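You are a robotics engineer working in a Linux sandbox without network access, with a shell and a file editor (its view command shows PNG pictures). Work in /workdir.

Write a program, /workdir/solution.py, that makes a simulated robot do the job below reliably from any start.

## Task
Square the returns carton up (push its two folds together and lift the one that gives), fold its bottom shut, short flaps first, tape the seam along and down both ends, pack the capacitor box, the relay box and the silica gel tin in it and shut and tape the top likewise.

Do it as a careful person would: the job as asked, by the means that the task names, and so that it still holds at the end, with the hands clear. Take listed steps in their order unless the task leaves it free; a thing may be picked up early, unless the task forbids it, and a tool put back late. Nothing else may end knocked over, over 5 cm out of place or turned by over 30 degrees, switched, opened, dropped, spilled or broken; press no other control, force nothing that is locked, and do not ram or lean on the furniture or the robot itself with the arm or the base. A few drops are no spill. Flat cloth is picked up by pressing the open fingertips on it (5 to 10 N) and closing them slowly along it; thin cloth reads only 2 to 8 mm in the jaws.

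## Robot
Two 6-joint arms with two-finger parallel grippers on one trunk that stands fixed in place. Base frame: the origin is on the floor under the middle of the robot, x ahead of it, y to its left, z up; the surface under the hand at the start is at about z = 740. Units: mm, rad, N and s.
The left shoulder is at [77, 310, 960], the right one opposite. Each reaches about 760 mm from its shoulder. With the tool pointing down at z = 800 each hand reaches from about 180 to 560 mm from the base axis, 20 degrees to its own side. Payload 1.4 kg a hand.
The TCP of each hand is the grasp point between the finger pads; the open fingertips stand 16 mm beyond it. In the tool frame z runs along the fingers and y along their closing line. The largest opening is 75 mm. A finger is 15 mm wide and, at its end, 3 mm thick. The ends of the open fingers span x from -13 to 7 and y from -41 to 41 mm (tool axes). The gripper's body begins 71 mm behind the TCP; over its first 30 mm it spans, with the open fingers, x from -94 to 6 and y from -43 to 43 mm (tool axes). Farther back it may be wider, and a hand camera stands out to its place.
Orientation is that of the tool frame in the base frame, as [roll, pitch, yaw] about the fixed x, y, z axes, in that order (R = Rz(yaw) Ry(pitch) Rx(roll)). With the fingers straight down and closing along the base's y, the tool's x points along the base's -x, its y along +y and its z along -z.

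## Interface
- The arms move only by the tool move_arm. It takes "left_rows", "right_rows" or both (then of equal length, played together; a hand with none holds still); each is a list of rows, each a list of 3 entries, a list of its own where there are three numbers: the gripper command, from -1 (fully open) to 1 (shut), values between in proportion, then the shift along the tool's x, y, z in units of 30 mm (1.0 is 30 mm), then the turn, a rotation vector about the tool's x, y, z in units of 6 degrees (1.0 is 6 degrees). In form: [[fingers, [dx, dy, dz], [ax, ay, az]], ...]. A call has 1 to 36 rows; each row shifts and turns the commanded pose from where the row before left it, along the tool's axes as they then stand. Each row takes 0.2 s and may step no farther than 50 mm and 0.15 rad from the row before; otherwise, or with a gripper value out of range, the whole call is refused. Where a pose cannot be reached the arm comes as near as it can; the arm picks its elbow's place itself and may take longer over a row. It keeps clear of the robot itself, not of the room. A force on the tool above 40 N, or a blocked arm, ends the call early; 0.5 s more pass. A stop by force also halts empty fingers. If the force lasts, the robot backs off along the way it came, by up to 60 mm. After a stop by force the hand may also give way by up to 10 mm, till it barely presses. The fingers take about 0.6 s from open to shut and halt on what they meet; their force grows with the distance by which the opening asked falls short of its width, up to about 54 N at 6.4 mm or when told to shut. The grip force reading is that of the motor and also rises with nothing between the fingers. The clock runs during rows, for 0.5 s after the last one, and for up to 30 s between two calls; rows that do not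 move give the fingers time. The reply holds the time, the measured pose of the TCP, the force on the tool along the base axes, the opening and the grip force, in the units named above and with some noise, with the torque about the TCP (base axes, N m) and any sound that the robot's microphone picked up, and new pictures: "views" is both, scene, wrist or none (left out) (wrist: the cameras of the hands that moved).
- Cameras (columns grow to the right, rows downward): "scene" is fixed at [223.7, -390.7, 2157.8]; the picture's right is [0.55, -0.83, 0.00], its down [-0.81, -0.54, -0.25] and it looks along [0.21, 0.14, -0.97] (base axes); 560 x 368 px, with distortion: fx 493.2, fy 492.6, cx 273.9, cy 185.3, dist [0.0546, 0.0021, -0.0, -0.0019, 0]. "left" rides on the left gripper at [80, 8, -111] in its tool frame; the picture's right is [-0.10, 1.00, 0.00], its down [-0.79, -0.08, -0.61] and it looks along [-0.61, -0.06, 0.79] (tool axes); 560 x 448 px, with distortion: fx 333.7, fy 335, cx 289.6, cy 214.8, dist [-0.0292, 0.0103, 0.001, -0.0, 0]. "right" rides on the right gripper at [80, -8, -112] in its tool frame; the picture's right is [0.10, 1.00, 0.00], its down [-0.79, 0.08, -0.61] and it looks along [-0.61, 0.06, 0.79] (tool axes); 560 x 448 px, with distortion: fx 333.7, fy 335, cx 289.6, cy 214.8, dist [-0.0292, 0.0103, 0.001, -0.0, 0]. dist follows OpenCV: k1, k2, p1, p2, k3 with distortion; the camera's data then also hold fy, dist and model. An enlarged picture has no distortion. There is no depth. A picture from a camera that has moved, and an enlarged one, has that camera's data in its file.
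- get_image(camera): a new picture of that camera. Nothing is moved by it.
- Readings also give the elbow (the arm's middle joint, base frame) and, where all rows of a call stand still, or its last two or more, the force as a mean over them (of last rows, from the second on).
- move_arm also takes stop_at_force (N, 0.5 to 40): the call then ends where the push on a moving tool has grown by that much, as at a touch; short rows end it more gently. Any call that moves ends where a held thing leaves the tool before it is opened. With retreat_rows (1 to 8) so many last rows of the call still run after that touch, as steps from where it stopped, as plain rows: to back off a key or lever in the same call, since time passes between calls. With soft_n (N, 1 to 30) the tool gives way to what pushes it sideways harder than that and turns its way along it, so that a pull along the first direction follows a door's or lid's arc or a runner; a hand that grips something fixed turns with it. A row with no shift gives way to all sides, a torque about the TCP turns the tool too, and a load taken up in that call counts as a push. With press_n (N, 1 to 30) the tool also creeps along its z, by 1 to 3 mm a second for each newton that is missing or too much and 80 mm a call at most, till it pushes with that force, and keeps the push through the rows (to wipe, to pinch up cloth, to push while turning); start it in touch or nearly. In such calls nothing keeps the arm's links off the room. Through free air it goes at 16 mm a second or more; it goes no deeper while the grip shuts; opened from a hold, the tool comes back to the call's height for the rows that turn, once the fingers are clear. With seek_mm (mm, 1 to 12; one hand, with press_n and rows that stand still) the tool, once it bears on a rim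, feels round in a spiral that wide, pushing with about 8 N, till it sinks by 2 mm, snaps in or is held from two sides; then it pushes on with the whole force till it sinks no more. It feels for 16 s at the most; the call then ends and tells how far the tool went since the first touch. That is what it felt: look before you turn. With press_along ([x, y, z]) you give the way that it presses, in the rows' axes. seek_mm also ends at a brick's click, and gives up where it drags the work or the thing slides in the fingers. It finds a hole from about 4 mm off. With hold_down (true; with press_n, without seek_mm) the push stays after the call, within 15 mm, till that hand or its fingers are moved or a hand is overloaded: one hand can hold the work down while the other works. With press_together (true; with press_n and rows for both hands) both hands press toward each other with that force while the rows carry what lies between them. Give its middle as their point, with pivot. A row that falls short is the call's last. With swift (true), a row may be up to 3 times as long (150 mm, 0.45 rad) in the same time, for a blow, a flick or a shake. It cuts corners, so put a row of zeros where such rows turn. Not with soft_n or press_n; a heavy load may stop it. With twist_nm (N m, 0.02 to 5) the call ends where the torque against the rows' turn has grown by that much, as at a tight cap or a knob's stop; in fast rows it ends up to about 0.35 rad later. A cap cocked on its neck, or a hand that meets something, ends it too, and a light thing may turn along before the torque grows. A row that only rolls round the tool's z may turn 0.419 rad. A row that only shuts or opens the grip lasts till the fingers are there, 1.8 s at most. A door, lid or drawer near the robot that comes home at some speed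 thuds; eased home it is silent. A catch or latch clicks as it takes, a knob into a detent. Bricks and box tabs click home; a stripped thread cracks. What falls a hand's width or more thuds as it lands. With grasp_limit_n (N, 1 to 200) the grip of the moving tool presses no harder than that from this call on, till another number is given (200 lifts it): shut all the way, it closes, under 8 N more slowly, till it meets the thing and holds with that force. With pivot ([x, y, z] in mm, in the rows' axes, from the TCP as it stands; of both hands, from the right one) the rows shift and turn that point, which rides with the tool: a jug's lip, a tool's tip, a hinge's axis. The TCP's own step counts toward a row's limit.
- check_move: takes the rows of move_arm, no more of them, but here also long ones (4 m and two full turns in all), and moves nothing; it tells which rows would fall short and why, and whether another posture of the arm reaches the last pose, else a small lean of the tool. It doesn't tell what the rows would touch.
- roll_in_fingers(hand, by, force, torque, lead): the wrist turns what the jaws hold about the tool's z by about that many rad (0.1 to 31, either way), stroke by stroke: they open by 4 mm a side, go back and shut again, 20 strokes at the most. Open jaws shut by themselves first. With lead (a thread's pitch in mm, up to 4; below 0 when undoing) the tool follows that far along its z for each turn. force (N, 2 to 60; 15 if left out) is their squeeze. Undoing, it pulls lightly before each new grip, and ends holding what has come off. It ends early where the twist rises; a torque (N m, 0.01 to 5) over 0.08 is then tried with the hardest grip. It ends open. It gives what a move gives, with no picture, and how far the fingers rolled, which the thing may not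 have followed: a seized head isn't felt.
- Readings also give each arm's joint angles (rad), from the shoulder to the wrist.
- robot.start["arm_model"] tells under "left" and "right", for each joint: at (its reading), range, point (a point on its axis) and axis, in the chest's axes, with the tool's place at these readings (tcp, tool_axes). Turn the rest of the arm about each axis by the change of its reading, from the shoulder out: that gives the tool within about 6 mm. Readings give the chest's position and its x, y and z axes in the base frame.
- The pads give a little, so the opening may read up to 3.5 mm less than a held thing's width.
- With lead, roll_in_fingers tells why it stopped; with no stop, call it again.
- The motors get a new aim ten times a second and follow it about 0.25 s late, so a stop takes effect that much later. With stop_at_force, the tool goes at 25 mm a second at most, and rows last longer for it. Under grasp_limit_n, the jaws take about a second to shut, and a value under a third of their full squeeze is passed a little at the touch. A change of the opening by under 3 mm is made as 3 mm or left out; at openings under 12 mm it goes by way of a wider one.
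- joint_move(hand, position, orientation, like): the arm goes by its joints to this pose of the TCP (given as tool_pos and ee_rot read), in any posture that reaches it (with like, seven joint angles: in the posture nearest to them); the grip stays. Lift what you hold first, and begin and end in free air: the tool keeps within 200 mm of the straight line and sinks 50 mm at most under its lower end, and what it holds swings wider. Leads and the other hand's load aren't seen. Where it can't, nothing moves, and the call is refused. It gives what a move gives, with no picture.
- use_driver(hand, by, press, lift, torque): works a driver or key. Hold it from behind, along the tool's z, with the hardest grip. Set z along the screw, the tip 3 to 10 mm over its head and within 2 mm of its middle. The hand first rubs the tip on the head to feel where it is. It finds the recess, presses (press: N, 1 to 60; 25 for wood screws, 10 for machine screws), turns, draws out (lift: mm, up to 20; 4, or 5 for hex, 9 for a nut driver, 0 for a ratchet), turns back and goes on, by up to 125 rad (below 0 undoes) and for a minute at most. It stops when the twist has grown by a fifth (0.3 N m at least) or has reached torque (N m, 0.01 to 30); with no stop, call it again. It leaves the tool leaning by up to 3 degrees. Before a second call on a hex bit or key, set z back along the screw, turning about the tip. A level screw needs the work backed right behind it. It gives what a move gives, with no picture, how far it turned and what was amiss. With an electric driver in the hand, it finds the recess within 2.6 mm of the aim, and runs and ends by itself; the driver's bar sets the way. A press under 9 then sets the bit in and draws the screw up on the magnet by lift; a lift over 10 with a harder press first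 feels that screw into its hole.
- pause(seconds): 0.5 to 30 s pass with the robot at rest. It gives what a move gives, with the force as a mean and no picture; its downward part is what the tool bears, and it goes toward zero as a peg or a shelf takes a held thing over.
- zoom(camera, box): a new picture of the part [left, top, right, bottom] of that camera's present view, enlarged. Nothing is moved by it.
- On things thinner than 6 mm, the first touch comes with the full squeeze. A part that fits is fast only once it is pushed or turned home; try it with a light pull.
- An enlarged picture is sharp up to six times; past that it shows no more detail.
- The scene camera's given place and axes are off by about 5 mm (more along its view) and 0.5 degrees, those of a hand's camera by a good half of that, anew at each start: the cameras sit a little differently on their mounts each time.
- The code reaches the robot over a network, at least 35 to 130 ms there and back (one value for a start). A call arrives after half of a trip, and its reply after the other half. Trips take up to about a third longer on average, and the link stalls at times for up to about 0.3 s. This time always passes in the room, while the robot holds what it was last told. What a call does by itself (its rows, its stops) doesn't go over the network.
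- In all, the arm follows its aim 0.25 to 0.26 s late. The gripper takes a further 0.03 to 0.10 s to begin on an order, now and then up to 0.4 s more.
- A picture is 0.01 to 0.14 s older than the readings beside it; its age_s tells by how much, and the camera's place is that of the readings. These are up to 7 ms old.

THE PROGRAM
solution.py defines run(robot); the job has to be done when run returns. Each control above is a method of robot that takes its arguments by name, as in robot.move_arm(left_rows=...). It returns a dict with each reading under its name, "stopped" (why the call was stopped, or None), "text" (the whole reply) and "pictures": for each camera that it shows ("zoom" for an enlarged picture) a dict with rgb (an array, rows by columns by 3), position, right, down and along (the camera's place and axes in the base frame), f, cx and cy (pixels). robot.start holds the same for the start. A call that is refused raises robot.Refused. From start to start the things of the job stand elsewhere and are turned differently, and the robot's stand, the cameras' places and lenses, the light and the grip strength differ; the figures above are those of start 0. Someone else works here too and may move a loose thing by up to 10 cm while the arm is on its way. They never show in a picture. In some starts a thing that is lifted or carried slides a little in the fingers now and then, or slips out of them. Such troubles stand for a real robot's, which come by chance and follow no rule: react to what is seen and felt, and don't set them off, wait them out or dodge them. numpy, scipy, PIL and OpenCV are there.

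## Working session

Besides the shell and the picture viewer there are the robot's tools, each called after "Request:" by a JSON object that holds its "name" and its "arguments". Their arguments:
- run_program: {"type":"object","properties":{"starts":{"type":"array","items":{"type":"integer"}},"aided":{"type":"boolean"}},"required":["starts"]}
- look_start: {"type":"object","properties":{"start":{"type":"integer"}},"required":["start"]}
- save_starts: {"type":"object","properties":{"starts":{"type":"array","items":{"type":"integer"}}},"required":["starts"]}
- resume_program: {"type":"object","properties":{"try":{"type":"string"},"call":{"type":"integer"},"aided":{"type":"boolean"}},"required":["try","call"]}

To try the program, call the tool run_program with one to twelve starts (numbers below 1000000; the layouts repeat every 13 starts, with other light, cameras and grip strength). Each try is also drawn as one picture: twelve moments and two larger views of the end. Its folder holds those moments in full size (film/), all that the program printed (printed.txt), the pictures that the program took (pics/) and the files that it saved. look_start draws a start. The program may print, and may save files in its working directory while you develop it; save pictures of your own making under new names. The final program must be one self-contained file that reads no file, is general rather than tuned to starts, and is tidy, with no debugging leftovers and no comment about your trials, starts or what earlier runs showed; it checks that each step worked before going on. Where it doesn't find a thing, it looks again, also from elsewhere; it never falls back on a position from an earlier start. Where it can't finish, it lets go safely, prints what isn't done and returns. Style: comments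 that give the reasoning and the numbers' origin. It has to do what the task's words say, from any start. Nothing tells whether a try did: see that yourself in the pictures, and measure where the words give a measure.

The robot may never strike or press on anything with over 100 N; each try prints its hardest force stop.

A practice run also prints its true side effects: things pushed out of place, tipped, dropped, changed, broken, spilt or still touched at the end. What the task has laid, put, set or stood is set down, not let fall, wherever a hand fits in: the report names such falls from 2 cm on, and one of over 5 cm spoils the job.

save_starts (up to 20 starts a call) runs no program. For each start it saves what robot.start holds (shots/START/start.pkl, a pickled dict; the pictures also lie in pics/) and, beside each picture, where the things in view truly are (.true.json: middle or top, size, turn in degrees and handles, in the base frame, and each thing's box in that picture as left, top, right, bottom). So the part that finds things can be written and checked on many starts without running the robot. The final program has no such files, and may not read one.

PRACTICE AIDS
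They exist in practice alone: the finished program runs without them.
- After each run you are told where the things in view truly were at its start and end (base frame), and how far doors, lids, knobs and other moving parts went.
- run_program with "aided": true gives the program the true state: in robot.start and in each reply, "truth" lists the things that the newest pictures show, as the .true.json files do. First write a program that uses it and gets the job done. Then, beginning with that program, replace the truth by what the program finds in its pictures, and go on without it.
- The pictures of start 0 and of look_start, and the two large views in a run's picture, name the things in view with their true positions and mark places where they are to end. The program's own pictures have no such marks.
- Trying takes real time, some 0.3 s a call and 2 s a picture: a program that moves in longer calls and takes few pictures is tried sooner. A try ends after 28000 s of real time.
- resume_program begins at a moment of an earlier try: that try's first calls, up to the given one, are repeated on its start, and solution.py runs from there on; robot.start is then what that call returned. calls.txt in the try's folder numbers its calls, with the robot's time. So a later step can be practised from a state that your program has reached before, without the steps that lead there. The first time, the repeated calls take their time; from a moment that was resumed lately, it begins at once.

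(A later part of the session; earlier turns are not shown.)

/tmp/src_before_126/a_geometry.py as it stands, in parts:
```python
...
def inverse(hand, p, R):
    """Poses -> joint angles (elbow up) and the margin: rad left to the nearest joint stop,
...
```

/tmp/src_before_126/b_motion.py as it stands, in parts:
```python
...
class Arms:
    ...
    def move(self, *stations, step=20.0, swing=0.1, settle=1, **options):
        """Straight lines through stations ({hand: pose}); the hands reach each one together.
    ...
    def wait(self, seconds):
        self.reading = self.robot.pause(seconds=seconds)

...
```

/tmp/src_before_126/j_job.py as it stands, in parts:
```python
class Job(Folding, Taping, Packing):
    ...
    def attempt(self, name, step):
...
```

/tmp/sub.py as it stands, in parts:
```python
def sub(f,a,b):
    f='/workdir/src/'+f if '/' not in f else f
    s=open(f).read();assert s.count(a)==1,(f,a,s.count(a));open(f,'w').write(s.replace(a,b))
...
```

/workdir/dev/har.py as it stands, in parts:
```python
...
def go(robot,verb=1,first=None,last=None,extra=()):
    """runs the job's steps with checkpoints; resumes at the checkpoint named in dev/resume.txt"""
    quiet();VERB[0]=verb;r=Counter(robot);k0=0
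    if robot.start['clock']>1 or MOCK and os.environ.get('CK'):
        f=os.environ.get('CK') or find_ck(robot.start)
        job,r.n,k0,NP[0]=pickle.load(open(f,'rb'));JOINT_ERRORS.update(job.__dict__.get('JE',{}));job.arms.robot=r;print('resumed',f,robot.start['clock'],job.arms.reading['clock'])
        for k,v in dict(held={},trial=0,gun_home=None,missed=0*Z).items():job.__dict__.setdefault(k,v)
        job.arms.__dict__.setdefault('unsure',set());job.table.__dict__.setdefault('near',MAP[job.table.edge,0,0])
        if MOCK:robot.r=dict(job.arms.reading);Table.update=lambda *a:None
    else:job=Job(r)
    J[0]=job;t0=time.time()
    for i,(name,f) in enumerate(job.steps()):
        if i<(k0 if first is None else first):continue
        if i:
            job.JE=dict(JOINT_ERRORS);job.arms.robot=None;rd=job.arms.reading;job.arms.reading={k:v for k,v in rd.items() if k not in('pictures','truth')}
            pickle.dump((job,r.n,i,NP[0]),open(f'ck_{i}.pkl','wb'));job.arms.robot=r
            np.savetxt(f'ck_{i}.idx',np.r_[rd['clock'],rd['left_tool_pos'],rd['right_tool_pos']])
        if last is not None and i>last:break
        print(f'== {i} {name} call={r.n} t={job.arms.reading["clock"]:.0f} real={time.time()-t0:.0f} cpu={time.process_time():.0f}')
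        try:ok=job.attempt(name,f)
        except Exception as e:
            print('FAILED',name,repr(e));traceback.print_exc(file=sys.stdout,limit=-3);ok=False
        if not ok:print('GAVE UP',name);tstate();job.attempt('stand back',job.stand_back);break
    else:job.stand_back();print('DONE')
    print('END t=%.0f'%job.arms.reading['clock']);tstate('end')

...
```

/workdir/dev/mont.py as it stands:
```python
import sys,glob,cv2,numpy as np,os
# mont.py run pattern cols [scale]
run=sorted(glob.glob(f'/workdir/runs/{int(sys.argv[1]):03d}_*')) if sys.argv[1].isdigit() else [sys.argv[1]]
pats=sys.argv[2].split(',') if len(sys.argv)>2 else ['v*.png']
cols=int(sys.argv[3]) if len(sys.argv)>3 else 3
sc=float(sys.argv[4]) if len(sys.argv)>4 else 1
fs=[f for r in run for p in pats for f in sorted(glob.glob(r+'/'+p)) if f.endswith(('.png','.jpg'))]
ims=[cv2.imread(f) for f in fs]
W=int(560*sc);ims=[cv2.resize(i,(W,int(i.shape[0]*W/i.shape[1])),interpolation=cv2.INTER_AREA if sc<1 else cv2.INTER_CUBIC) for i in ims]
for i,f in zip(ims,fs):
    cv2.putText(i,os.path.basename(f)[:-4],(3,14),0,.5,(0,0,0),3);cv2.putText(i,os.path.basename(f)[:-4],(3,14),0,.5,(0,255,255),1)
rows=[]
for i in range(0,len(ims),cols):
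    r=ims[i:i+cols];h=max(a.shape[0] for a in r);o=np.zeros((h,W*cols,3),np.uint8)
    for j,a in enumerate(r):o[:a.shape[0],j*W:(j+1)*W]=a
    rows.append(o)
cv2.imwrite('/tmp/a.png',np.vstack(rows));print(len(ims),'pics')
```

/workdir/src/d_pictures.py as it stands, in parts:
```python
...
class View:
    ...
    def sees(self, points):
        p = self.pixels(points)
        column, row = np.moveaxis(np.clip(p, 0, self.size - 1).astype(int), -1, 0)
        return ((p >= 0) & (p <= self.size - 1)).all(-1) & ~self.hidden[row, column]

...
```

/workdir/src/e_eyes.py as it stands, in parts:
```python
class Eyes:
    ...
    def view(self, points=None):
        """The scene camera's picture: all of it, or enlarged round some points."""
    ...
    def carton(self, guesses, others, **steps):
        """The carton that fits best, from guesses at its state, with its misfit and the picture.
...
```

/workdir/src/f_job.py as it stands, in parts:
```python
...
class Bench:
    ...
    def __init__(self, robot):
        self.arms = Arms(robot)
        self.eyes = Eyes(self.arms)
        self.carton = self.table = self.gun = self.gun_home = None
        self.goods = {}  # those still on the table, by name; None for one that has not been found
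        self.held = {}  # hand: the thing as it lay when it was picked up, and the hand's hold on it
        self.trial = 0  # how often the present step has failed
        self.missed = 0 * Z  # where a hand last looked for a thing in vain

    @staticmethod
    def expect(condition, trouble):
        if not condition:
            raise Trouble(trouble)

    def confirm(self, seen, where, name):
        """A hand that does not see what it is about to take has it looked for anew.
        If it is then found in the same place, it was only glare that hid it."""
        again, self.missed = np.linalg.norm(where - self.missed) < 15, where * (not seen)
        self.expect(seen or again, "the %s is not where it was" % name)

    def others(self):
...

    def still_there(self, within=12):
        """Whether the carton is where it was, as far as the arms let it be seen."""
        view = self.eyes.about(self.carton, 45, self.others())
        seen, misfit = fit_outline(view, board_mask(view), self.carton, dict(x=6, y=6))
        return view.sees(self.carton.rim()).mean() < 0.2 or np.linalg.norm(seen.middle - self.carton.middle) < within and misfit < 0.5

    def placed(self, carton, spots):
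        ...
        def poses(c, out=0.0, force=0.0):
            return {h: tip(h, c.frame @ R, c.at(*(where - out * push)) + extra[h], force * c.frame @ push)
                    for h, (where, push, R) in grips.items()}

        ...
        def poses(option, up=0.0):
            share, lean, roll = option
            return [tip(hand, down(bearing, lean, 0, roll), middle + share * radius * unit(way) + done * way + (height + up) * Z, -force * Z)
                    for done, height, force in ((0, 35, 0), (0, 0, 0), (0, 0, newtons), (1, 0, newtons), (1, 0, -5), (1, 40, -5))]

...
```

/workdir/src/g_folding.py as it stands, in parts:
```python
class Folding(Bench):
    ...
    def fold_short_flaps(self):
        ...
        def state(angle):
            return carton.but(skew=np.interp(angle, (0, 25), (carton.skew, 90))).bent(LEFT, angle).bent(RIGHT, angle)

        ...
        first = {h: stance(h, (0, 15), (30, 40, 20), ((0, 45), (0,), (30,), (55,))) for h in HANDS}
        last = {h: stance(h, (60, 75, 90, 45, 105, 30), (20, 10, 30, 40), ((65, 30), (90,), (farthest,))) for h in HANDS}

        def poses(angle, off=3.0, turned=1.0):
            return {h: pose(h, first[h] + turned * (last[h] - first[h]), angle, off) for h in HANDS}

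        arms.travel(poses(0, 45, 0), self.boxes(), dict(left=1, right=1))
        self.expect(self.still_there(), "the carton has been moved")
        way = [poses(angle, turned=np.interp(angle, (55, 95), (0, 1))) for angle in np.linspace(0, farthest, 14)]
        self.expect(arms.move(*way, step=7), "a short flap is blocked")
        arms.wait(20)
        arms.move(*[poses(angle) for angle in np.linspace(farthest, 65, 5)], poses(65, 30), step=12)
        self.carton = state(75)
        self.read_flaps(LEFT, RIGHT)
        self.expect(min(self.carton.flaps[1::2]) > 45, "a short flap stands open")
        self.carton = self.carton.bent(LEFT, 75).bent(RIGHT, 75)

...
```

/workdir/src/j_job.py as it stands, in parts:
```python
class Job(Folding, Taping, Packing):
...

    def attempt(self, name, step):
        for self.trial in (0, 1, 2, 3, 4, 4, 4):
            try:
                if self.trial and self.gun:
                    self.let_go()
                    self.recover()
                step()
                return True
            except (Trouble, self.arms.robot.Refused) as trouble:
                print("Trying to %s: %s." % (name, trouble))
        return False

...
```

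```bash
cd /workdir; cat src/e_eyes.py; sed -n 175,272p src/f_job.py
```

```text
class Eyes:
    """Takes pictures and finds the things in them."""

    def __init__(self, arms):
        self.arms = arms
        self.scene = View(arms.robot.start["pictures"]["scene"])
        self.cast = vec(0, 0, 0)
        self.shift = vec(0, 0, 0)  # from where the scene camera sees things to where the hands find them

    def view(self, points=None):
        """The scene camera's picture: all of it, or enlarged round some points."""
        robot = self.arms.robot
        if points is None:
            picture = robot.get_image(camera="scene")["pictures"]["scene"]
        else:
            p = self.scene.pixels(points.reshape(-1, 3) - self.shift)
            low = np.clip(p.min(0), 0, self.scene.size - 50)
            high = np.clip(p.max(0), low + 50, self.scene.size)
            picture = robot.zoom(camera="scene", box=[int(n) for n in (*low, *high)])["pictures"]["zoom"]
        view = View(picture, self.cast)
        view.position += self.shift
        return self.without_arms(view, 8)

    def without_arms(self, view, margin):
        for hand in HANDS:
            centres, radii = self.arms.balls(hand, inverse(hand, *self.arms.pose(hand))[0])
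            view.hidden |= view.drawn([], (centres, radii + margin)) > 0
        return view

    def around(self, centre, radius):
        return self.view(corners(centre, vec(radius, radius, 10), np.eye(3)))

    def about(self, carton, margin, others=()):
        """The carton with a margin round it. Left out are its contents, other things such as
        the gun's roll, what is too dark to show a colour, and tape that glare has bleached."""
        view = self.view(carton.outline() + corners(0, vec(margin, margin, 0), np.eye(3))[:, None, None])
        light, inside = view.tones()[..., 2], view.drawn(carton.outline())
        view.hidden |= view.drawn([corners(*b) for b in others]) > inside
        view.hidden |= ((light < -1.6) | (light * inside > 0.1) & (SHUT in (carton.flaps, carton.under))) & ~board_mask(view)
        if carton.under == SHUT:
            view.hidden |= view.drawn([corners(carton.middle - 15 * Z, vec(105, 70, 18), carton.frame)]) > 0
        return view

    def from_hand(self, hand):
        arms = self.arms
        view = View(arms.robot.get_image(camera=hand)["pictures"][hand]).carried(arms.as_read(hand), arms.pose(hand))
        view.hidden[320:] = True  # the gripper's rail
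        return self.without_arms(view, 3)

    def peer(self, hand, target, normal, boxes, distances):
        """A hand's picture of a place on a surface, taken as squarely as the arm allows.
        The place comes to lie in the clear part of the picture, just beyond the fingertips."""
        arms = self.arms
        heading, lean, side, distance = vec(*itertools.product(range(-120, 121, 15), range(-15, 76, 15), (0, -20, 20), distances)).T
        R = down(heading, lean, side)
        p = target - distance[:, None] * (R @ vec(-0.3, 0, 1))
        eye = p + R @ CAMERA - target
        room = arms.room(hand, p, R, boxes, -1, arms.balls(OTHER[hand]))
        effort = np.abs(inverse(hand, p, R)[0] - arms.joints(hand)).max(-1)
        best = np.argmax(np.minimum(4 * room, 60) + 70 * (eye @ normal) / np.linalg.norm(eye, axis=1) - 3 * effort - distance / 15)
        arms.travel({hand: (p[best], R[best])}, boxes, {hand: -1})
        return self.from_hand(hand)

    @staticmethod
    def hidden_share(balls, points, eye):
        """The share of the points whose line of sight from an eye comes within 25 mm of the balls."""
        rays = points - eye
        rays /= np.linalg.norm(rays, axis=-1, keepdims=True)
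        centres = balls[0] - eye
        aside = np.sqrt(np.maximum((centres ** 2).sum(-1)[..., None] - (centres @ rays.T) ** 2, 0))
        return ((aside - balls[1][:, None]).min(-2) < 25).mean(-1)

    def make_way(self, points, boxes, hands=HANDS, wanted=()):
        """Parks those hands that hide any of the points, that are over them, or that come within 7 cm of
        the other arm in the poses where that is wanted next, as near by as will do."""
        arms, goals, points = self.arms, {}, points.reshape(-1, 3)

        def bother(hand, q):
            balls, other = arms.balls(hand, q), OTHER[hand]
            gaps = [ball_gap(balls, arms.balls(other, inverse(other, *pose)[0], -1)) for pose in wanted]
            hides, over = (self.hidden_share(balls, points, eye) for eye in (self.scene.position, points.mean(0) + 1200 * Z))
            return 30 * hides + 10 * over + sum(np.maximum(70 - gap, 0) for gap in gaps)

        for hand in hands:
            if bother(hand, arms.joints(hand)):
                parks = [(shoulder(hand) + turn(Z, bearing * DEG) @ vec(out, 0, up), down(bearing, lean))
                         for bearing in SIDE[hand] * vec(-15, 0, 20, 40, 60, 75)
                         for out, up, lean in ((260, 40, 0), (330, 90, 25))]
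                p, R = stack(parks)
                q = inverse(hand, p, R)[0]
                cramped = arms.room(hand, p, R, boxes) < 10
                goal = parks[np.argmin(1000 * cramped + bother(hand, q) + np.abs(q - arms.joints(hand)).max(-1))]
                if np.linalg.norm(goal[0] - arms.command[hand][0]) > 1:
                    goals[hand] = goal
        if goals:
            arms.travel(goals, boxes)

    def shots(self, hand, flat, boxes):
        """Six pictures of the flat carton by one hand, in postures as unlike as can be, each with the pose as read."""
        arms, shots = self.arms, []
        self.make_way(flat.outline() + 150 * Z, boxes, [OTHER[hand]])
        heading, lean, side, distance = vec(*itertools.product(range(-120, 121, 20), range(-15, 76, 15), range(-40, 41, 20), (190, 280))).T
        R = down(heading, lean, side)
        p = flat.at(-60 * SIDE[hand], 0, 0) - distance[:, None] * (R @ vec(-0.35, 0, 1))
        usable = (arms.room(hand, p, R, boxes, -1, arms.balls(OTHER[hand])) > 14) & ((R @ vec(-0.7, 0, 0.7))[:, 2] < -0.45)
        if usable.sum() < 6:
            raise Trouble("the %s hand cannot get a look at the carton" % hand)
        q = inverse(hand, p[usable], R[usable])[0]
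        postures = [q[np.abs(q - q.mean(0)).sum(1).argmax()]]
        while len(postures) < 6:
            postures.append(q[np.linalg.norm(q[:, None] - postures, axis=-1).min(1).argmax()])
        while postures:
            posture = postures.pop(np.abs(postures - arms.joints(hand)).max(1).argmin())
            arms.travel({hand: forward(hand, posture)[:2]}, boxes, {hand: -1})
            arms.wait(0.5)
            shots.append((self.from_hand(hand).carried(arms.pose(hand), arms.as_read(hand)), arms.as_read(hand)))
        return shots

    def carton(self, guesses, others, **steps):
        """The carton that fits best, from guesses at its state, with its misfit and the picture.
        Where it is not near the first guess, it is looked for all over the table."""
        steps = dict(x=6, y=6, yaw=3, **steps)
        view = self.about(guesses[0], 70, others)
        best = *fit_outline(view, board_mask(view), guesses[0], steps), view
        if best[1] > 0.18:
            view = self.view()
            x, y, _ = card_patch(view, guesses[0].middle[2] - TABLE_Z).mean(0)
            fits = [fit_outline(view, board_mask(view), guess.but(x=x, y=y).moved(yaw=yaw), steps)
                    for guess in guesses for yaw in (0, -40, 40)]
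            guess = min(fits, key=lambda fit: fit[1])[0]
            view = self.about(guess, 50, others)
            best = min(best, (*fit_outline(view, board_mask(view), guess, steps), view), key=lambda fit: fit[1])
        if "skew" in steps and best[1] > 0.06:
            # A sleeve that is turned and skewed can have nearly the same outline as the true one.
            carton, misfit, view = best
            fits = [fit_outline(view, board_mask(view), carton.moved(yaw=yaw).but(skew=90), steps) for yaw in (-80, -40, 40, 80)]
            best = min([best] + [(*fit, view) for fit in fits if fit[1] < 0.7 * misfit], key=lambda fit: fit[1])
        return best

    def flat(self):
        guess = guess_flat(self.view())
        view = self.about(guess, 30)
        flat, misfit = fit_outline(view, board_mask(view), guess, dict(x=5, y=5, yaw=2))
        if misfit > 0.15:
            raise Trouble("there is no flat carton in sight")
        return slot_side(view, flat)

    def off_seam(self, carton, roller):
        """The carton, and how far to the side of its seam the gun's roller is, by the band of tape that
        runs round it. Both are found in the same picture, so the camera's own error drops out."""
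        view = self.view(np.vstack([*carton.outline(), corners(roller, vec(60, 60, 0), np.eye(3))]))
        carton = along_seam(view, fit_outline(view, board_mask(view), carton, dict(x=4, y=4, yaw=2))[0])
        middle = roller - carton.v * ((roller - carton.middle) @ carton.v)
        places = middle + grid(np.arange(0.0, 14), np.arange(-85.0, 86), 0) @ carton.frame.T
        red = np.clip(view.sample(view.tones()[..., 0], places).mean(0) / 0.12, -1, 1)
        # The band is 48 mm wide. Only its near edge stands out, against the mat: 20 mm of that, then 40 mm of red.
        match = np.correlate(red, np.r_[-np.ones(20), np.ones(40)] / 60, "valid")
        return carton, match.argmax() - 38 if match.max() > 0.8 else (roller - middle) @ carton.v

    def tail(self, hand, carton, boxes):
        """How long a stretch of tape there is on the end wall next to this hand."""
        end = -SIDE[hand] * carton.u
        middle = carton.at(0, 0, carton.top()) + 124 * end
        view = self.peer(hand, middle - 40 * Z, end, boxes, (100, 150))
        taped = tape_along(view, middle + grid(np.arange(-45.0, 135), np.arange(-60.0, 60), 0) @ [-Z, carton.v, end])
        return max((len(list(rows)) for tape, rows in itertools.groupby(taped) if tape), default=0)

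    def good(self, view, name, others):
        """A good on the table. The best match in the whole picture is checked in an enlarged one;
        if it fails there, the next best is tried. None if none holds."""
        hidden, size = view.hidden.copy(), Good.SIZES[name]
        view.hidden |= view.drawn([corners(*b) for b in others]) > 0
        guess, found = Good(name, vec(490, 70, TABLE_Z + 6 + size[2]), 0), (None, 0.3)
        for _ in range(3):
            rough = match_rim(view, guess, 330, 2.5, 88)[0]
            found = max(found, match_rim(self.around(rough.top, 85), rough, 20, 1.2), key=lambda match: match[1])
            if found[1] > 0.6:
                break
            view.hidden |= view.drawn([corners(*rough.boxes()[0])]) > 0
        view.hidden = hidden
        return found[0]
        for _, grips, part in sorted(plans, key=lambda plan: -plan[0]):
            if len(part) > 1 and ball_gap(*(
                    arms.balls(h, inverse(h, *stack(tip(h, c.frame @ R, c.at(*where)) for c in part))[0], 1)
                    for h, (where, _, R) in grips.items())).min() > 25:
                return grips, part
        return None, []

    def plan_shove(self, goal, tried):
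        """Goes straight for the goal; where that gets nowhere, only slides, only turns, or draws away from what hems it in."""
        now = self.carton
        slide, spin = (goal.x - now.x, goal.y - now.y, 0), wrap(goal.yaw - now.yaw)
        asides = sorted(35 * CIRCLE[::4], key=lambda by: -self.gap(now.moved(yaw=spin / 3).rim() + by).min())[:2]
        for (x, y, _), yaw in ((slide, spin), (slide, 0), (0 * Z, spin), *itertools.product(asides, (spin, 0))):
            length = np.hypot(x, y) + 4 * abs(yaw)
            way = [now.moved(x=t * x, y=t * y, yaw=t * yaw) for t in np.linspace(0, 1, 2 + int(length / 35))]
            tightest = min(self.gap(now.rim()).min(), 0) - 8
            grips, way = self.shove_grips([*itertools.takewhile(lambda c: self.gap(c.rim()).min() > tightest, way)], tried)
            if way and length > 8:
                return grips, way
        raise Trouble("the hands cannot get at the carton to shift it")

    def both_bear(self, pushes, least):
        """Whether both hands push in these directions, with so much between them. The joints'
        friction shifts a few newtons from one reading to the other."""
        forces = [-self.arms.force(hand) @ push for hand, push in pushes.items()]
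        return min(forces) > 1.5 and sum(forces) > least

    def slide(self, grips, way):
        """Takes the carton along a way with two fingertips, which press it with 7.5 N.
        They hold on the board better than the board does on the mat."""
        arms, start = self.arms, way[0]
        flat, extra = start.skew < 35, {hand: 0 * Z for hand in HANDS}

        def poses(c, out=0.0, force=0.0):
            return {h: tip(h, c.frame @ R, c.at(*(where - out * push)) + extra[h], force * c.frame @ push)
                    for h, (where, push, R) in grips.items()}

        arms.travel(poses(start, 22), self.boxes(), dict(left=1, right=1))
        if not self.still_there():
            return
        for hand in HANDS if flat else ():
            level = start.at(*grips[hand][0])[2]
            extra[hand] = (arms.land(hand, level) - level) * Z
        arms.move(poses(start, 0 if flat else 4), poses(start, force=7.5), step=6, settle=3)
        if self.both_bear({h: start.frame @ push for h, (_, push, _) in grips.items()}, 7):
            offsets = {h: arms.point(h) - start.at(*where) for h, (where, _, _) in grips.items()}
            for self.carton in (*way, way[-1]):
                across = self.carton.frame @ unit(grips["left"][0] - grips["right"][0])
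                if not arms.move(poses(self.carton, force=7.5), step=10, swing=0.05):
                    break
                # The soft arms trail by a centimetre or two; that is made up for, but not against each other.
                short = {h: self.carton.at(*grips[h][0]) + offsets[h] - arms.point(h) for h in HANDS}
                for hand in HANDS:
                    change = short[hand] + across * (across @ (short[OTHER[hand]] - short[hand])) / 2
                    if flat:  # downward, a millimetre of the command makes about a newton
                        change[2] = arms.force(hand)[2] - 7.5
                    extra[hand] = np.clip(extra[hand] + 0.6 * change, -30, 30)
            arms.move(poses(self.carton, force=7.5), step=5)
        # The fingertips leave from where they are, so as not to take the carton along.
        for hand, (where, push, _) in grips.items():
            extra[hand] = arms.point(hand) - self.carton.at(*where)
        arms.move(poses(self.carton, 8), poses(self.carton, 28), step=8)

    def drag(self, hand, middle, radius, way, newtons):
        """A thing that the jaws cannot get at is drawn along a way by the fingertips, which press
        on its top within a radius of its middle."""
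        arms, bearing = self.arms, bearing_of(hand, middle)

        def poses(option, up=0.0):
            share, lean, roll = option
            return [tip(hand, down(bearing, lean, 0, roll), middle + share * radius * unit(way) + done * way + (height + up) * Z, -force * Z)
                    for done, height, force in ((0, 35, 0), (0, 0, 0), (0, 0, newtons), (1, 0, newtons), (1, 0, -5), (1, 40, -5))]

        options = itertools.product((0.5, 1), range(20, 81, 10), (90, -90, 45, -45, 0))
        option = arms.easiest(hand, options, lambda option: poses(option)[:2], self.boxes(), 1, 3)
        arms.travel({hand: poses(option)[0]}, self.boxes(), {hand: 1})
        up = arms.land(hand, middle[2], 60) - middle[2]
        arms.move(*[{hand: pose} for pose in (poses(option, up)[2:] if up > -18 else poses(option)[:1])], step=10)

    def shove(self, goal, will_do, **steps):
        """Slides the carton toward a goal, in as many goes as it takes until its place will do."""
        tried = []
        while not will_do(self.carton):
            if len(tried) > 5:
                raise Trouble("the carton could not be brought to where the hands can work on it")
            before = self.carton
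            grips, way = self.plan_shove(goal, tried)
            self.slide(grips, way)
            self.look(**steps)
            if self.carton.off(way[-1]) > 0.6 * before.off(way[-1]):
                tried.append(grips["left"][0])

    def stands_at(self, carton, spots):
        """Whether the carton is at one of the spots, more exactly so after a failure."""
        return min(map(carton.off, self.placed(carton, spots))) < (20 if self.trial else 28)

    def bring(self, spots):
        self.shove(self.free_spot(self.carton, spots), lambda carton: self.stands_at(carton, spots))
```

```bash
cd /workdir; grep -n "^def \|^class " src/d_pictures.py; awk '/^def flap_angle/{f=1} f{print} /^def pitch_of/{exit}' src/d_pictures.py; sed -n 120,140p src/h_taping.py; sed -n 30,60p src/i_packing.py; grep -h "folded [13]" runs/12[456]_start*/out.txt | sort | uniq -c | sort -k4n | head -40
```

```text
4:class View:
59:def grid(xs, ys, z=TABLE_Z):
63:def opened(mask, size):
68:def blobs(mask, least):
82:def colour_cast(view):
96:def colours(view):
104:def board_mask(view):
109:def red_mask(view):
115:def best_of(cost, steps, rounds=2):
125:def fit_outline(view, mask, guess, steps):
143:def card_patch(view, height):
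151:def guess_flat(view):
156:def slot_side(view, flat):
169:def flap_angle(view, carton, side):
187:def tape_along(view, places):
195:def seam_places(carton):
201:def seam_line(view, carton, reach):
207:def seam_taped(view, carton):
212:def along_seam(view, carton):
222:def pitch_of(view, carton):
235:def board_edge(view):
252:def outside(view, pixels, points):
260:def fit_joints(shots, flat):
289:def match_gun(view):
318:def fits_on_edge(view):
332:def edge_tensor(tones, seen):
340:def edge_strength(tensor, a, b):
345:def good_colour(name, tones):
350:def match_rim(view, guess, reach, cell, spin=10):
383:def match_solid(view, guess, reach=34):
414:class Table:
def flap_angle(view, carton, side):
    """How far a flap is folded in, or 0 if by under 20 degrees. In its middle, or where it is seen
    against the carton's middle, its lit face ends in a strong edge against the shaded inside."""
    angles = np.arange(20, 65 if side == FAR else 91, 2)  # beyond that, a short flap's edge can pass for the far flap's
    hinge, half, _, inward = carton.flap(side, 0)
    along, sight = unit(half), view.position - hinge
    shifts = np.clip(vec(0, 25, 50) * (sight @ along) / sight[2], -85, 85)
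    places = hinge + (shifts[:, None] + np.arange(-26, 27, 4))[..., None] * along
    edges = np.vstack([places + 85 * carton.flap(side, angle)[2] for angle in angles])
    face, beyond = (view.sample(view.tones(), edges + by * inward) for by in (-5, 5))
    red, blue, light = np.median(face, 1).T
    step = (np.median(np.abs(face - beyond).max(-1), 1) * ((red - blue > 0.3) & (light > -0.6))).reshape(-1, 3).max(1)
    angle = int(angles[step > 0.7 * step.max()].mean()) if step.max() > 0.33 else 0
    # A flap that faces the camera swings along the line of sight, so that it looks the same over some 50 degrees.
    facing = abs(angle - np.degrees(np.arctan2(sight[2], -sight @ inward))) < 12
    return max(angle, carton.flaps[side]) if facing else angle


def tape_along(view, places):
    """For each row of places, 120 mm across a seam, whether the 48 mm tape lies there. In light
    and in shade it is redder than the board, by 0.75 and more in log(red / blue)."""
    red, blue, _ = np.moveaxis(view.sample(view.tones(), places), -1, 0)
    board = np.median((red - blue)[:, np.r_[:25, -25:0]])
    return (red - blue > board + 0.42).sum(1) > 35


def seam_places(carton):
    """A row of places across the middle of the carton's upper face for each millimetre along it."""
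    height = 106 + 83 * (carton.under == OPEN or carton.pitch < 90)
    return carton.at(0, 0, height) + grid(np.arange(-113.0, 114), np.arange(-60.0, 60), 0) @ carton.frame.T


def seam_line(view, carton, reach):
    """How much darker than both their sides the places are that lie within reach of the seam: a bare seam by 0.3."""
    light = cv2.blur(view.sample(view.tones(0.6)[..., 2], seam_places(carton)[:, 55 - reach:66 + reach]), (1, 5))
    return np.minimum(light[:, :-10], light[:, 10:]) - light[:, 5:-5]


def seam_taped(view, carton):
    """Whether tape covers all the seam. Glare can bleach tape to the colour of the board, so it is the seam that is looked for."""
    return (seam_line(view, carton, 9).max(1) > 0.2).sum() < 3


def along_seam(view, carton):
    """The carton, set right by its seam if that is in plain sight and runs another way.
    Seen from low down and square on, its outline can leave its yaw open by 5 degrees."""
    turned = [carton.moved(yaw=yaw) for yaw in range(-8, 9)]
    lines = np.array([(seam_line(view, c, 20).clip(0, 0.3) * view.sees(seam_places(c)[:, 40:81])).mean(0) for c in turned])
    yaw, aside = np.unravel_index(lines.argmax(), lines.shape) - vec(8, 20)
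    x, y, _ = aside * carton.v
    return carton.moved(x=x, y=y, yaw=yaw) if lines.max() > 0.1 and abs(yaw) > 2 else carton


def pitch_of(view, carton):
            self.lift((u - 34, height + 10 + 30 * (u > -125), 45), (-215, max(height, 0) + 10, 32), (-205, 55, 22), step=12)
        return u


class Taping(Bench):
    """Handles the tape gun."""

    def take_gun(self, grasp, newtons=200):
        arms = self.arms
        arms.travel({"right": self.gun.pose(grasp, 70)}, self.boxes(), {"right": -0.6})
        view = self.eyes.from_hand("right")
        # The camera looks along the gun at a slant: glare bleaches it, and its height has to be fitted too.
        view.hidden |= view.rgb.min(-1) > 215
        gun, misfit = fit_outline(view, red_mask(view), self.gun, dict(x=4, y=4, yaw=2, up=3))
        seen = misfit < 0.45 and gun.near(self.gun, 45, 20)
        self.confirm(seen, self.gun.centre, "tape gun")
        self.gun = gun = gun.moved(up=np.clip(gun.centre[2] - TABLE_Z - 31, -2, 8)) if seen else self.gun
        self.gun_home = self.gun_home or gun
        arms.move({"right": gun.pose(grasp, 50)}, step=15)
        self.expect(arms.move({"right": gun.pose(grasp, 10)}, step=5, stop_at_force=14), "a finger came down on the tape gun")
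        arms.move({"right": gun.pose(grasp)}, step=5)
    def find_good(self, name):
        """Looks for a good with the scene camera, and where that fails, with the left hand's."""
        self.goods[name] = None
        self.eyes.make_way(grid(np.arange(260, 740, 40), np.arange(-80, 400, 40)), self.boxes())
        self.goods[name] = self.spot_good(self.eyes.view(), name)
        for x, y in ((480, 120), (630, 120), (630, 280), (480, 280), (330, 200), (340, 40), (560, -10)):
            if self.goods[name]:
                return
            spot = vec(x, y, TABLE_Z + 6 + Good.SIZES[name][2])
            good, score = match_rim(self.eyes.peer("left", spot, Z, self.boxes(), [210]), Good(name, spot, 0), 110, 2.0, 88)
            self.goods[name] = good if score > 0.55 else None
        self.expect(self.goods[name], "the %s is not to be found" % name)

    def take_good(self, hand, name, hold):
        arms, guess = self.arms, self.goods[name]
        p, R = guess.pose(hold)
        arms.travel({hand: (p + R @ vec(20, 0, -75), R)}, self.boxes(), {hand: -1})
        seen, score = match_solid(self.eyes.from_hand(hand), guess)
        self.confirm(score > 0.45, guess.top, name)
        x, y, _ = (seen.top - guess.top) * (score > 0.33)
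        good = self.goods[name] = guess.moved(x, y)
        self.expect(arms.move({hand: good.pose(hold, 38)}, step=12), "the %s is out of reach" % name)
        arms.make_up(hand)
        # The lower fingertip feels for what the good stands on; both then shut some 12 mm above that.
        tilt = 41 * abs(np.sin(hold[2] * DEG))
        level = good.top[2] - good.size[2] + tilt
        self.expect(arms.land(hand, level + 6, 75) < level + 24, "a finger came down on the %s" % name)
        arms.move({hand: arms.shifted(hand, (5 + max(12 - tilt, 0)) * Z)}, step=5)
        arms.fingers({hand: 1}, 7, grasp_limit_n=12)  # no harder than is good for a light box
        self.held[hand], arms.load[hand] = (good, hold), good.balls(hold)
        above = {hand: arms.shifted(hand, 55 * Z)}
      1       folded 1 45
      1       folded 1 46
      1       folded 1 47
      1       folded 1 48
      1       folded 3 48
      1       folded 1 49
      1       folded 3 51
      1       folded 1 52
      1       folded 1 55
      1       folded 3 57
      1       folded 3 60
      2       folded 3 63
      4       folded 3 64
      2       folded 1 65
      2       folded 1 66
      2       folded 1 67
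      3       folded 3 67
      1       folded 3 68
      6       folded 1 68
      2       folded 1 69
      2       folded 3 69
      3       folded 1 70
      7       folded 1 71
      9       folded 3 71
      2       folded 1 72
      5       folded 3 72
      3       folded 3 73
      4       folded 1 73
      3       folded 3 74
      5       folded 1 74
     22       folded 1 75
     43       folded 3 75
      1       folded 3 76
      8       folded 1 76
      2       folded 3 77
      5       folded 1 77
      4       folded 1 78
      1       folded 3 79
      2       folded 1 83
```

```bash
cd /workdir; cat > /tmp/e1.py <<'EOF'
import sys
sys.path.insert(0,'dev')
from sub import *
sub('f_job.py','''        self.missed = 0 * Z  # where a hand last looked for a thing in vain
''','''        self.missed = []  # where things have been looked for in vain during that step
''')
sub('f_job.py','''    def confirm(self, seen, where, name):
        """A hand that does not see what it is about to take has it looked for anew.
        If it is then found in the same place, it was only glare that hid it."""
        again, self.missed = np.linalg.norm(where - self.missed) < 15, where * (not seen)
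        self.expect(seen or again, "the %s is not where it was" % name)
''','''    def in_place(self, seen, where):
        """A thing that is not seen where the hands are about to take it has to be looked for anew.
        If it is then found in the same place, it was only hidden, by glare or by an arm."""
        again = any(np.linalg.norm(where - place) < 15 for place in self.missed)
        self.missed += [] if seen else [where]
        return seen or again
''')
sub('f_job.py','''    def still_there(self, within=12):''','''    def still_there(self):''')
sub('f_job.py','''        return view.sees(self.carton.rim()).mean() < 0.2 or np.linalg.norm(seen.middle - self.carton.middle) < within and misfit < 0.5
''','''        same = np.linalg.norm(seen.middle - self.carton.middle) < 12 and misfit < 0.5
        return self.in_place(same or view.sees(self.carton.rim()).mean() < 0.2, self.carton.middle)
''')
sub('h_taping.py','''        self.confirm(seen, self.gun.centre, "tape gun")''','''        self.expect(self.in_place(seen, self.gun.centre), "the tape gun is not where it was")''')
sub('i_packing.py','''        self.confirm(score > 0.45, guess.top, name)''','''        self.expect(self.in_place(score > 0.45, guess.top), "the %s is not where it was" % name)''')
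sub('j_job.py','''    def attempt(self, name, step):
''','''    def attempt(self, name, step):
        self.missed = []
''')
sub('g_folding.py','''        way = [poses(angle, turned=np.interp(angle, (55, 95), (0, 1))) for angle in np.linspace(0, farthest, 14)]
        self.expect(arms.move(*way, step=7), "a short flap is blocked")
        arms.wait(20)
        arms.move(*[poses(angle) for angle in np.linspace(farthest, 65, 5)], poses(65, 30), step=12)
''','''        # The last degrees may lie beyond a wrist's range, and the flaps can do without them.
        angles = [angle for angle in np.linspace(0, farthest, 14)
                  if angle < 95 or all(inverse(hand, *goal)[1] > 0 for hand, goal in poses(angle).items())]
        way = [poses(angle, turned=np.interp(angle, (55, 95), (0, 1))) for angle in angles]
        self.carton = state(35)  # about what is left of a push that is broken off
        self.expect(arms.move(*way, step=7), "a short flap is blocked")
        arms.wait(20)
        arms.move(*[poses(angle) for angle in np.linspace(angles[-1], 65, 5)], poses(65, 30), step=12)
''')
EOF
python3 /tmp/e1.py; grep -n "still_there" src/*.py; sed -i 's/missed=0\*Z/missed=[]/' dev/har.py; cat dev/mocks.sh dev/wrap.sh dev/build.sh; awk '/^def inverse/{f=1} f{print} /return/{if(f&&++n>=1)exit}' src/a_geometry.py
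```

```text
src/f_job.py:119:    def still_there(self):
src/f_job.py:215:        if not self.still_there():
src/g_folding.py:103:        self.expect(self.still_there(), "the carton has been moved")
src/g_folding.py:131:        self.expect(self.still_there(), "the carton has been moved")
src/g_folding.py:345:        self.expect(self.still_there(), "the carton has been moved")
src/g_folding.py:447:        self.expect(self.still_there(), "the carton has been moved")
src/h_taping.py:270:        self.expect(self.still_there(), "the carton has been moved")
src/h_taping.py:275:        self.expect(-12 < height < 17 and self.still_there(20), "the flaps do not go flat")
src/i_packing.py:143:        self.expect(self.still_there(), "the carton has been moved")
#!/bin/bash
# mocks.sh RUN STEP starts... : dry runs from checkpoints
export OMP_NUM_THREADS=1; r=$1; k=$2; shift 2
for s in "$@"; do ( M=$s CK=/workdir/runs/${r}_start$s/ck_$k.pkl python3 /workdir/dev/mock.py ${LAST:-6} > /tmp/mock_$s.log 2>&1 ) & done; wait
for s in "$@"; do echo "--- $s"; grep -E "${G:-Trying|GAVE|FAILED|DONE}" /tmp/mock$s/out.txt | uniq | cut -c1-200 | sed 's/np.float64//g'; grep -E "${W:-reach|Error}" /tmp/mock_$s.log | head -8 | cut -c1-130; done
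#!/bin/bash
# dev/wrap.sh [go args]
cat > /workdir/solution.py <<EOT
import sys; sys.path.insert(0,'/workdir/dev')
from har import *
def run(robot):
    WATCH.update(['twist','flare','fold_short_flaps','bend','fold_long_flap','tape','tip_over','put_good','take_good','go']);go(robot,$1)
EOT
#!/bin/bash
cd /workdir; cat src/head.txt src/*.py > solution.py; python3 -c "import ast;ast.parse(open('solution.py').read())"; wc solution.py
def inverse(hand, p, R):
    """Poses -> joint angles (elbow up) and the margin: rad left to the nearest joint stop,
    or, in units of 200 mm, the spare reach or the wrist's distance from the arm's own base.
    Below 0 the pose is out of reach. The robot also keeps the hand's camera 70 mm off the upper arm,
    and the wrist off its trunk, which it meets when the arm swings inward by over 80 degrees."""
    w = p - R @ FLANGE_TO_TCP - shoulder(hand)
    base = np.arctan2(w[..., 1], w[..., 0])
    M = turn(Z, -base) @ R @ TOOL_AHEAD.T
    pitch = np.arctan2(-M[..., 2, 0], M[..., 0, 0])
    yaw = np.arcsin(np.clip(M[..., 1, 0], -1, 1))
    roll = np.arctan2(-M[..., 1, 2], M[..., 1, 1])
    x = np.hypot(w[..., 0], w[..., 1]) - WRIST * np.cos(pitch) - 20
    z = w[..., 2] + WRIST * np.sin(pitch)
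    reach, fore = np.hypot(x, z), np.linalg.norm(FORE)
    bend = np.arccos(np.clip((reach ** 2 - UPPER ** 2 - fore ** 2) / (2 * UPPER * fore), -1, 1))
    lift = np.arctan2(x, z) - np.arctan2(fore * np.sin(bend), UPPER + fore * np.cos(bend))
    elbow = bend + np.arctan2(FORE[2], FORE[0])
    q = np.stack([base, lift, elbow, wrap(pitch - lift - elbow + np.pi / 2, 2 * np.pi), yaw, roll], -1)
    camera = (turn(Z, -base) @ (p + R @ CAMERA - shoulder(hand))[..., None])[..., 0] - 20 * X
    upper = turn(Y, lift) @ Z
    gap = np.linalg.norm(camera - upper * np.maximum((camera * upper).sum(-1, keepdims=True), 0), axis=-1)
    motors = q - JOINT_ERRORS[hand]
    return q, np.min([np.minimum(motors - LOW, HIGH - motors).min(-1), (UPPER + fore - 8 - reach) / 200, (x - 60) / 200,
```

```bash
cd /workdir; awk '/^== 2/{f=1} /^== 4/{exit} f' runs/126_start524/out.txt | cut -c1-220 | grep -v "back_off" | head -80
```

```text
== 2 stand it up call=93 t=176 real=306 cpu=26
   grip take_flaps {'right': (2, -25, 0, -1, -15)}
   fit v014_fit C(456,-302,y13,p0,s70) 0.017
  take_flaps:132 t=185 | r [ 371 -378  902] e=[-1  2  0] F=[-2  0  1] w=56.1
  take_flaps:133 t=188 | r [ 373 -380  907] e=[ 1 -1  4] F=[ 1 -1  0] w=2.9
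  stand_up:255 t=194 | r [ 505 -279  989] e=[12  1  9] F=[ 0 -1  5] w=2.7
  leave_flaps:153 t=196 | r [ 493 -278  981] e=[1 1 1] F=[0 0 1] w=29.7
  leave_flaps:153 t=198 | r [ 467 -280 1038] e=[ 0  1 -2] F=[0 0 0] w=29.7
   fit v015_fit C(402,-229,y1,p90,s107) 0.136
  look t=202 C(402,-229,y1,p90,s107)
   T  [ 330 -198  876] y-5 t90 mid=[ 412. -227.] LW=75
== 3 square it up call=103 t=202 real=354 cpu=33
   grip take_flaps {'left': (3, 0, -45, -1, -24), 'right': (1, 0, 15, 1, 0)}
   fit v016_fit C(403,-227,y1,p90,s107) 0.153
  take_flaps:132 t=215 | l [ 425 -114 1003] e=[10 -7 23] F=[-2  0 15] w=55.6 | r [ 410 -349  972] e=[-1  0 -1] F=[1 0 1] w=56.7
  take_flaps:133 t=218 | l [ 416 -115  986] e=[ 1 -8  7] F=[ 0 -3  4] | r [ 410 -343  972] e=[ 0  6 -1] F=[-1  2 -1] w=2.7
Trying to square it up: a flap is not in the jaws.
  let_go:43 t=228 | r [ 410 -348  971] e=[-1  1 -1] F=[1 0 0] w=17.6
   fit v017_fit C(372,-236,y4,p90,s98) 0.052
  look t=238 C(372,-236,y4,p90,s98)
   T  KBF=5 [ 292 -253  876] y7 t90 mid=[ 377. -235.] LW=95
   fit v018_fit G(444,-706,y9) 0.038
   fit v019_fit G(441,-700,y34) 1.387
      match_gun G(444,-706,y9) 1 0.04
      gun G(444,-706,y9) 1
   grip take_flaps {'left': (3, 0, -60, -1, -12), 'right': (1, 0, 15, 1, 0)}
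   fit v020_fit C(373,-236,y4,p90,s98) 0.030
  take_flaps:132 t=254 | l [ 378 -112  983] e=[0 0 2] F=[0 0 1] w=55.9 | r [ 386 -356  972] e=[-2  0  0] F=[ 0 -1  1] w=56.5
  take_flaps:133 t=258 | l [ 377 -106  981] e=[-1  6 -1] F=[0 2 0] w=2.5 | r [ 388 -360  972] e=[ 0 -4  0] F=[ 1 -2  0] w=2.7
  twist:206 t=261 | l [ 444 -101  983] e=[-2  7 -3] F=[ 0  0 -1] w=2.5 | r [ 442 -354  975] e=[-3 -2 -2] F=[-1  0 -1] w=2.5
   T  KBF=5 [ 351 -239  880] y4 t90 mid=[ 438. -237.] LBF=-10 LW=87
  twist:208 t=264 | l [ 442 -116  981] e=[ 0  8 -1] F=[0 1 0] w=2.5 | r [ 434 -369  972] e=[-2 -2  0] F=[2 0 6] w=2.5
   T  KBF=5 [ 347 -251  877] y3 t90 mid=[ 434. -250.] LBF=-10 LW=88
  leave_flaps:153 t=266 | l [ 442 -122  982] e=[0 2 1] F=[-1  1 -1] w=29.5 | r [ 434 -369  973] e=[-2 -2  0] F=[0 0 0] w=29.5
  leave_flaps:153 t=268 | l [ 408 -126 1046] e=[-1 -2 -1] F=[ 0 -1  0] w=29.5 | r [ 426 -367 1039] e=[0 0 2] F=[-2  1 -2] w=29.5
   fit v021_fit C(428,-251,y0,p90,s89) 0.052
  look t=272 C(428,-251,y0,p90,s89)
   T  KBF=5 [ 347 -251  876] y3 t90 mid=[ 434. -250.] LW=88
```

```bash
cd /workdir; sed -n 1,120p src/h_taping.py; sed -n 225,300p src/h_taping.py
```

```text
class Strip:
    """Lays one strip of tape, with the gun in the right hand. Stations are (u, height, swing): the place of
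    the roller's axis from the middle of the carton's top, and how far the handle leans to the left.
    The roller's radius is 12 mm."""
    ROLLER = TAPING.in_tool(Gun.ROLLER)
    WEIGHTS = (TAPING.in_tool(vec(15, -8, 0)), 4), (vec(-44, 0, -70), 4)  # the gun and the hand
    # Tape sticks within some 13 mm of the seam and from 4 N on. Where it does not, these are tried: (aside, harder).
    SEARCH = (-10, 0.6), (10, 0.6), (-20, 1.0), (20, 1.0), (0, 1.6)

    def __init__(self, job, carton):
        self.job, self.arms, self.carton = job, job.arms, carton
        self.error = vec(0, 0, 0)  # where the roller is read to be, less where it is on the carton
        self.trim = self.free = vec(0, 0, 0)  # what the command needs beyond that; what it needs in free air
        self.begun = False

    def aim(self, u, height, swing):
        """Where the roller should be read to be. Pressed on the top, the gun yields sideways by 4 mm in the fingers."""
        return vec(u, np.interp(swing, (-8, 15), (0, 4.5)), height) + self.error

    def pose(self, u, height, swing, force=0 * X):
        carton = self.carton
        R = carton.frame @ turn(Y, -swing * DEG) @ np.c_[-Z, X, -Y] @ TAPING.axes
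        where = carton.at(*(self.aim(u, height, swing) + self.trim + carton.top() * Z))
        return place("right", R, self.ROLLER, where, carton.frame @ force, self.WEIGHTS)

    def read(self):
        carton = self.carton
        return (self.arms.point("right", self.ROLLER) - carton.at(0, 0, carton.top())) @ carton.frame

    def go(self, *stations, step=8):
        """Gives by how much the roller falls short of the last station."""
        self.arms.move(*[{"right": self.pose(*station)} for station in stations], step=step, settle=2)
        self.job.mind_gun()
        return self.aim(*stations[-1][:3]) - self.read()

    def lift(self, *stations, step=8):
        """Goes on through free air."""
        self.trim = vec(self.free[0], self.trim[1], self.free[2])
        self.go(*stations, step=step)

    def press(self, normal, newtons, station, pull=1.2):
        """Goes to a station on a face, against the tape's pull. The soft wrist trails and strays, which is made
        up for as it goes. Returns False if the roller has dropped off the face."""
        short = self.go((*station, -newtons * normal + pull * np.cross(normal, Y)))
        depth = short @ normal
        if depth > 10 and pull > 0:
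            return False
        self.job.expect(np.abs(short).max() < 40, "the roller has lost its way on the carton")
        self.trim = np.clip(self.trim + vec(0.5, 0.8, 0.5) * (short - depth * normal), -25, 25)
        self.error -= 0.7 * depth * normal
        return True

    def roll(self, normal, newtons, stations):
        """Rolls along a face. While the tape sticks, it is heard to rip off the roll every 20 mm; where it falls
        silent, the roller goes back and tries anew. Gives where the face ended under it, if it did."""
        sounds, search, aside, harder = self.arms.sounds, list(self.SEARCH), 0, 0
        heard, lost, i, mark = 0, 0, 1, self.read()
        while i < len(stations):
            rips, before = sounds.count("rip"), self.read()
            if not self.press(normal, newtons + harder, stations[i]):
                return before
            if sounds.count("rip") > rips:
                if i >= lost:
                    search, aside = list(self.SEARCH), 0
                heard, mark = i, self.read()
            elif np.linalg.norm(self.read() - mark) > 27 and search:
                by, harder = search.pop(0)
                lost, i = max(lost, i), max(heard - 1, 0)
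                u, height, swing = stations[i]
                here = self.read() - self.error + 14 * normal
                self.lift((here[0], here[2], swing))
                self.error[1] += by - aside
                aside = by
                self.go((u + 14 * normal[0], height + 14 * normal[2], swing))
                self.touch_down(normal, newtons + harder, stations[i])
                mark = self.read()
            i += 1

    def touch_down(self, normal, newtons, station):
        self.begun = True
        for share in (0.7, 1):
            self.press(normal, share * newtons, station, pull=0)

    def first_part(self, boxes):
        """Up the right end and along the seam to near its middle."""
        self.arms.travel({"right": self.pose(172, -66, -8)}, boxes)
        self.trim = self.free = self.go((172, -68, -8))
        self.carton, aside = self.job.eyes.off_seam(self.carton, self.arms.point("right", self.ROLLER))
        self.error[1] = self.read()[1] - aside
        self.job.expect(abs(self.error[1]) < 32, "the tape gun has turned in the fingers")
        self.go((146, -68, -8))
        # Much more than 5 N would push the carton from under the left hand.
        self.touch_down(X, 4.8, (136, -68, -8))
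        self.roll(X, 4.8, [(136, height, -8) for height in range(-68, -7, 12)])
        self.trim[1] += 6  # the joints' friction now holds the roller back the other way
        self.lift((134, 10, -6, -2.5 * X), (126, 22, -3, -1.5 * X), (112, 23, 0, -1.2 * X))
        self.touch_down(Z, 5, (112, 12, 2))
        self.job.expect(self.roll(Z, 5, [(112, 12, 2)] + [(u, 12, 8) for u in (90, 68, 46, 25)]) is None, "the roller has left the carton")
        self.press(Z, 6, (25, 12, 8), pull=-0.5)

    def second_part(self):
        """On along the seam and down the left end."""
        way = [(u, 12, np.interp(u, (-112, 0), (52, 12))) for u in (25, 0, -25, -50, -72, -94, *range(-112, -190, -10))]
        # The roller drops off the far edge when its axis is 4 to 14 mm beyond, which tells where that edge is.
        edge = self.roll(Z, 5, way)
        self.job.expect(edge is not None and abs(edge[0] + 129) < 50, "the roller has left the carton")
        self.error[0] = edge[0] + 129
        self.lift((-150, -6, 52, -1.2 * Z), (-142, -8, 52, -1.2 * Z))
        self.touch_down(-X, 4.6, (-136, -9, 52))
        self.roll(-X, 4.8, [(-136, height, 52) for height in (-9, -22, -34, -46, -58, -67)])

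    def break_off(self):
        """Drawn away by some 10 cm, the tape snaps."""
        u, _, height = self.read() - self.error
        if u > 0:
            self.lift((u + 25, height + 20, 0), (u + 45, 45, 5), (250, 45, 12), step=12)
        else:
            self.lift((u - 34, height + 10 + 30 * (u > -125), 45), (-215, max(height, 0) + 10, 32), (-205, 55, 22), step=12)
                self.arms.move(*[{"right": place.pose(grasps[best], 28)} for place in self.gun.way_to(way[last])], step=15)
                self.mind_gun()
                self.put_gun(way[last], grasps[best])
            else:
                way = GUN_READY.at(Gun.HUB) - gun.at(Gun.HUB)
                self.drag("right", gun.at(Gun.HUB), 38, way * min(1, 170 / np.linalg.norm(way)), 18)
                self.find_gun()
        raise Trouble("the tape gun cannot be brought to its place")

    def return_gun(self):
        self.carry_gun(self.gun_home)
        self.find_gun()
        self.expect(self.gun.near(self.gun_home, 32, 15), "the tape gun is not back in its place")

    def taped(self):
        """Whether tape covers the seam and runs down both ends. A full tail is 60 mm long;
        those of the top run into those of the bottom."""
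        seam = seam_taped(self.look(), self.carton)
        tails = [self.eyes.tail(hand, self.carton, self.boxes()) for hand in HANDS]
        return seam and min(tails) > (94 if self.carton.under == SHUT else 50)

    def hold_down(self, place, orientations, grip, stations):
        """The left hand presses on the carton's top, through stations (height, force). It gives the poses
        that take it off again. The soft wrist gives way at a slant, so the command has to move along that
        slant while the force grows or wanes; else the fingertips would take the carton along."""
        arms, carton = self.arms, self.carton

        def poses(R, top=carton.at(*place, carton.top()), stations=stations):
            return [tip("left", R, top + height * Z, -force * Z) for height, force in stations]

        R = arms.easiest("left", orientations, poses, [], grip, 5)
        return poses(R), lambda: poses(R, arms.point("left"), ((0, -6), (45, -6)))

    def tape(self):
        """The left hand presses the long flaps shut, astride the seam, while the right one tapes. Once the
        tape holds them, it leaves the seam to the roller and holds the carton down beside it."""
        arms, shut = self.arms, self.carton.flaps == SHUT
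        if shut and self.taped():
            return
        self.bring(TAPE_SPOTS)
        self.carry_gun(GUN_READY)
        carton = self.carton
        stations = ((75, -9), (4, -9), (4, 20)) if shut else ((85, 0), (45, 0), (20, 6), (5, 16), (2, 20))
        astride, leave = self.hold_down((-35, 0), [down(carton.yaw - 90, lean) for lean in (44, 50, 56, 62)], -1, stations)
        arms.travel({"left": astride[0]}, self.boxes(), {"left": -0.25 if shut else -1})
        self.expect(self.still_there(), "the carton has been moved")
        arms.move(*[{"left": pose} for pose in astride[1:-1]], step=6)
        arms.grip["left"] = -0.25  # nearer to the seam, the fingertips have more leverage
        arms.move({"left": astride[-1]}, step=3, settle=2)
        height = arms.point("left")[2] - TABLE_Z - carton.top()
        self.expect(-12 < height < 17 and self.still_there(20), "the flaps do not go flat")
        self.lift_gun(TAPING)
        strip, boxes = Strip(self, carton.but(flaps=SHUT)), self.others() + carton.but(flaps=SHUT).boxes()
        rips = arms.sounds.count("rip")
        try:
            strip.first_part(boxes)
            self.expect(arms.sounds.count("rip") > rips + 3, "the tape does not stick")
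            self.carton = strip.carton
            orientations = [down(carton.yaw - 90, lean, -30) for lean in (38, 45, 52, 59)]
            beside, leave_beside = self.hold_down((-75, 66), orientations, 1, ((45, -9), (2, -9), (2, 17)))
            arms.move(*[{"left": pose} for pose in leave()], step=8)
            arms.fingers({"left": 1})
            leave = leave_beside
            arms.move(*[{"left": pose} for pose in beside], step=8, settle=2)
            strip.second_part()
        finally:
            # While the tape still joins the gun to the carton, the left hand must not let go.
            at_left = strip.begun and arms.width("right") > 17 and strip.break_off() <= 0
            arms.move(*[{"left": pose} for pose in leave()], step=8)
            if at_left:
                self.eyes.make_way(carton.outline(), boxes, ["left"])
                strip.go((-120, 75, 22), (40, 70, 12), (190, 45, 12), step=25)
        arms.travel({"right": self.gun.pose(TAPING, 28)}, boxes)
        self.mind_gun()
        self.put_gun(self.gun, TAPING)
        self.expect(self.taped(), "the tape does not cover the seam and both ends")
```

```bash
cd /workdir; python3 dev/mont.py runs/126_start524 'v015_fit.jpg,v017_fit.jpg' 2 1; ls runs/126_start524 | head -50 | tr '\n' ' '
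```

```text
2 pics
calls.txt ck_1.idx ck_1.pkl ck_10.idx ck_10.pkl ck_11.idx ck_11.pkl ck_12.idx ck_12.pkl ck_13.idx ck_13.pkl ck_14.idx ck_14.pkl ck_15.idx ck_15.pkl ck_16.idx ck_16.pkl ck_2.idx ck_2.pkl ck_3.idx ck_3.pkl ck_4.idx ck_4.pkl ck_5.idx ck_5.pkl ck_6.idx ck_6.pkl ck_7.idx ck_7.pkl ck_8.idx ck_8.pkl ck_9.idx ck_9.pkl film film.png log.pkl out.txt pics printed.txt solution.py v001_fit.jpg v001_fit.pkl v002_fit.jpg v002_fit.pkl v003_rim.jpg v003_rim.pkl v004_rim.jpg v004_rim.pkl v005_rim.jpg v005_rim.pkl 
```

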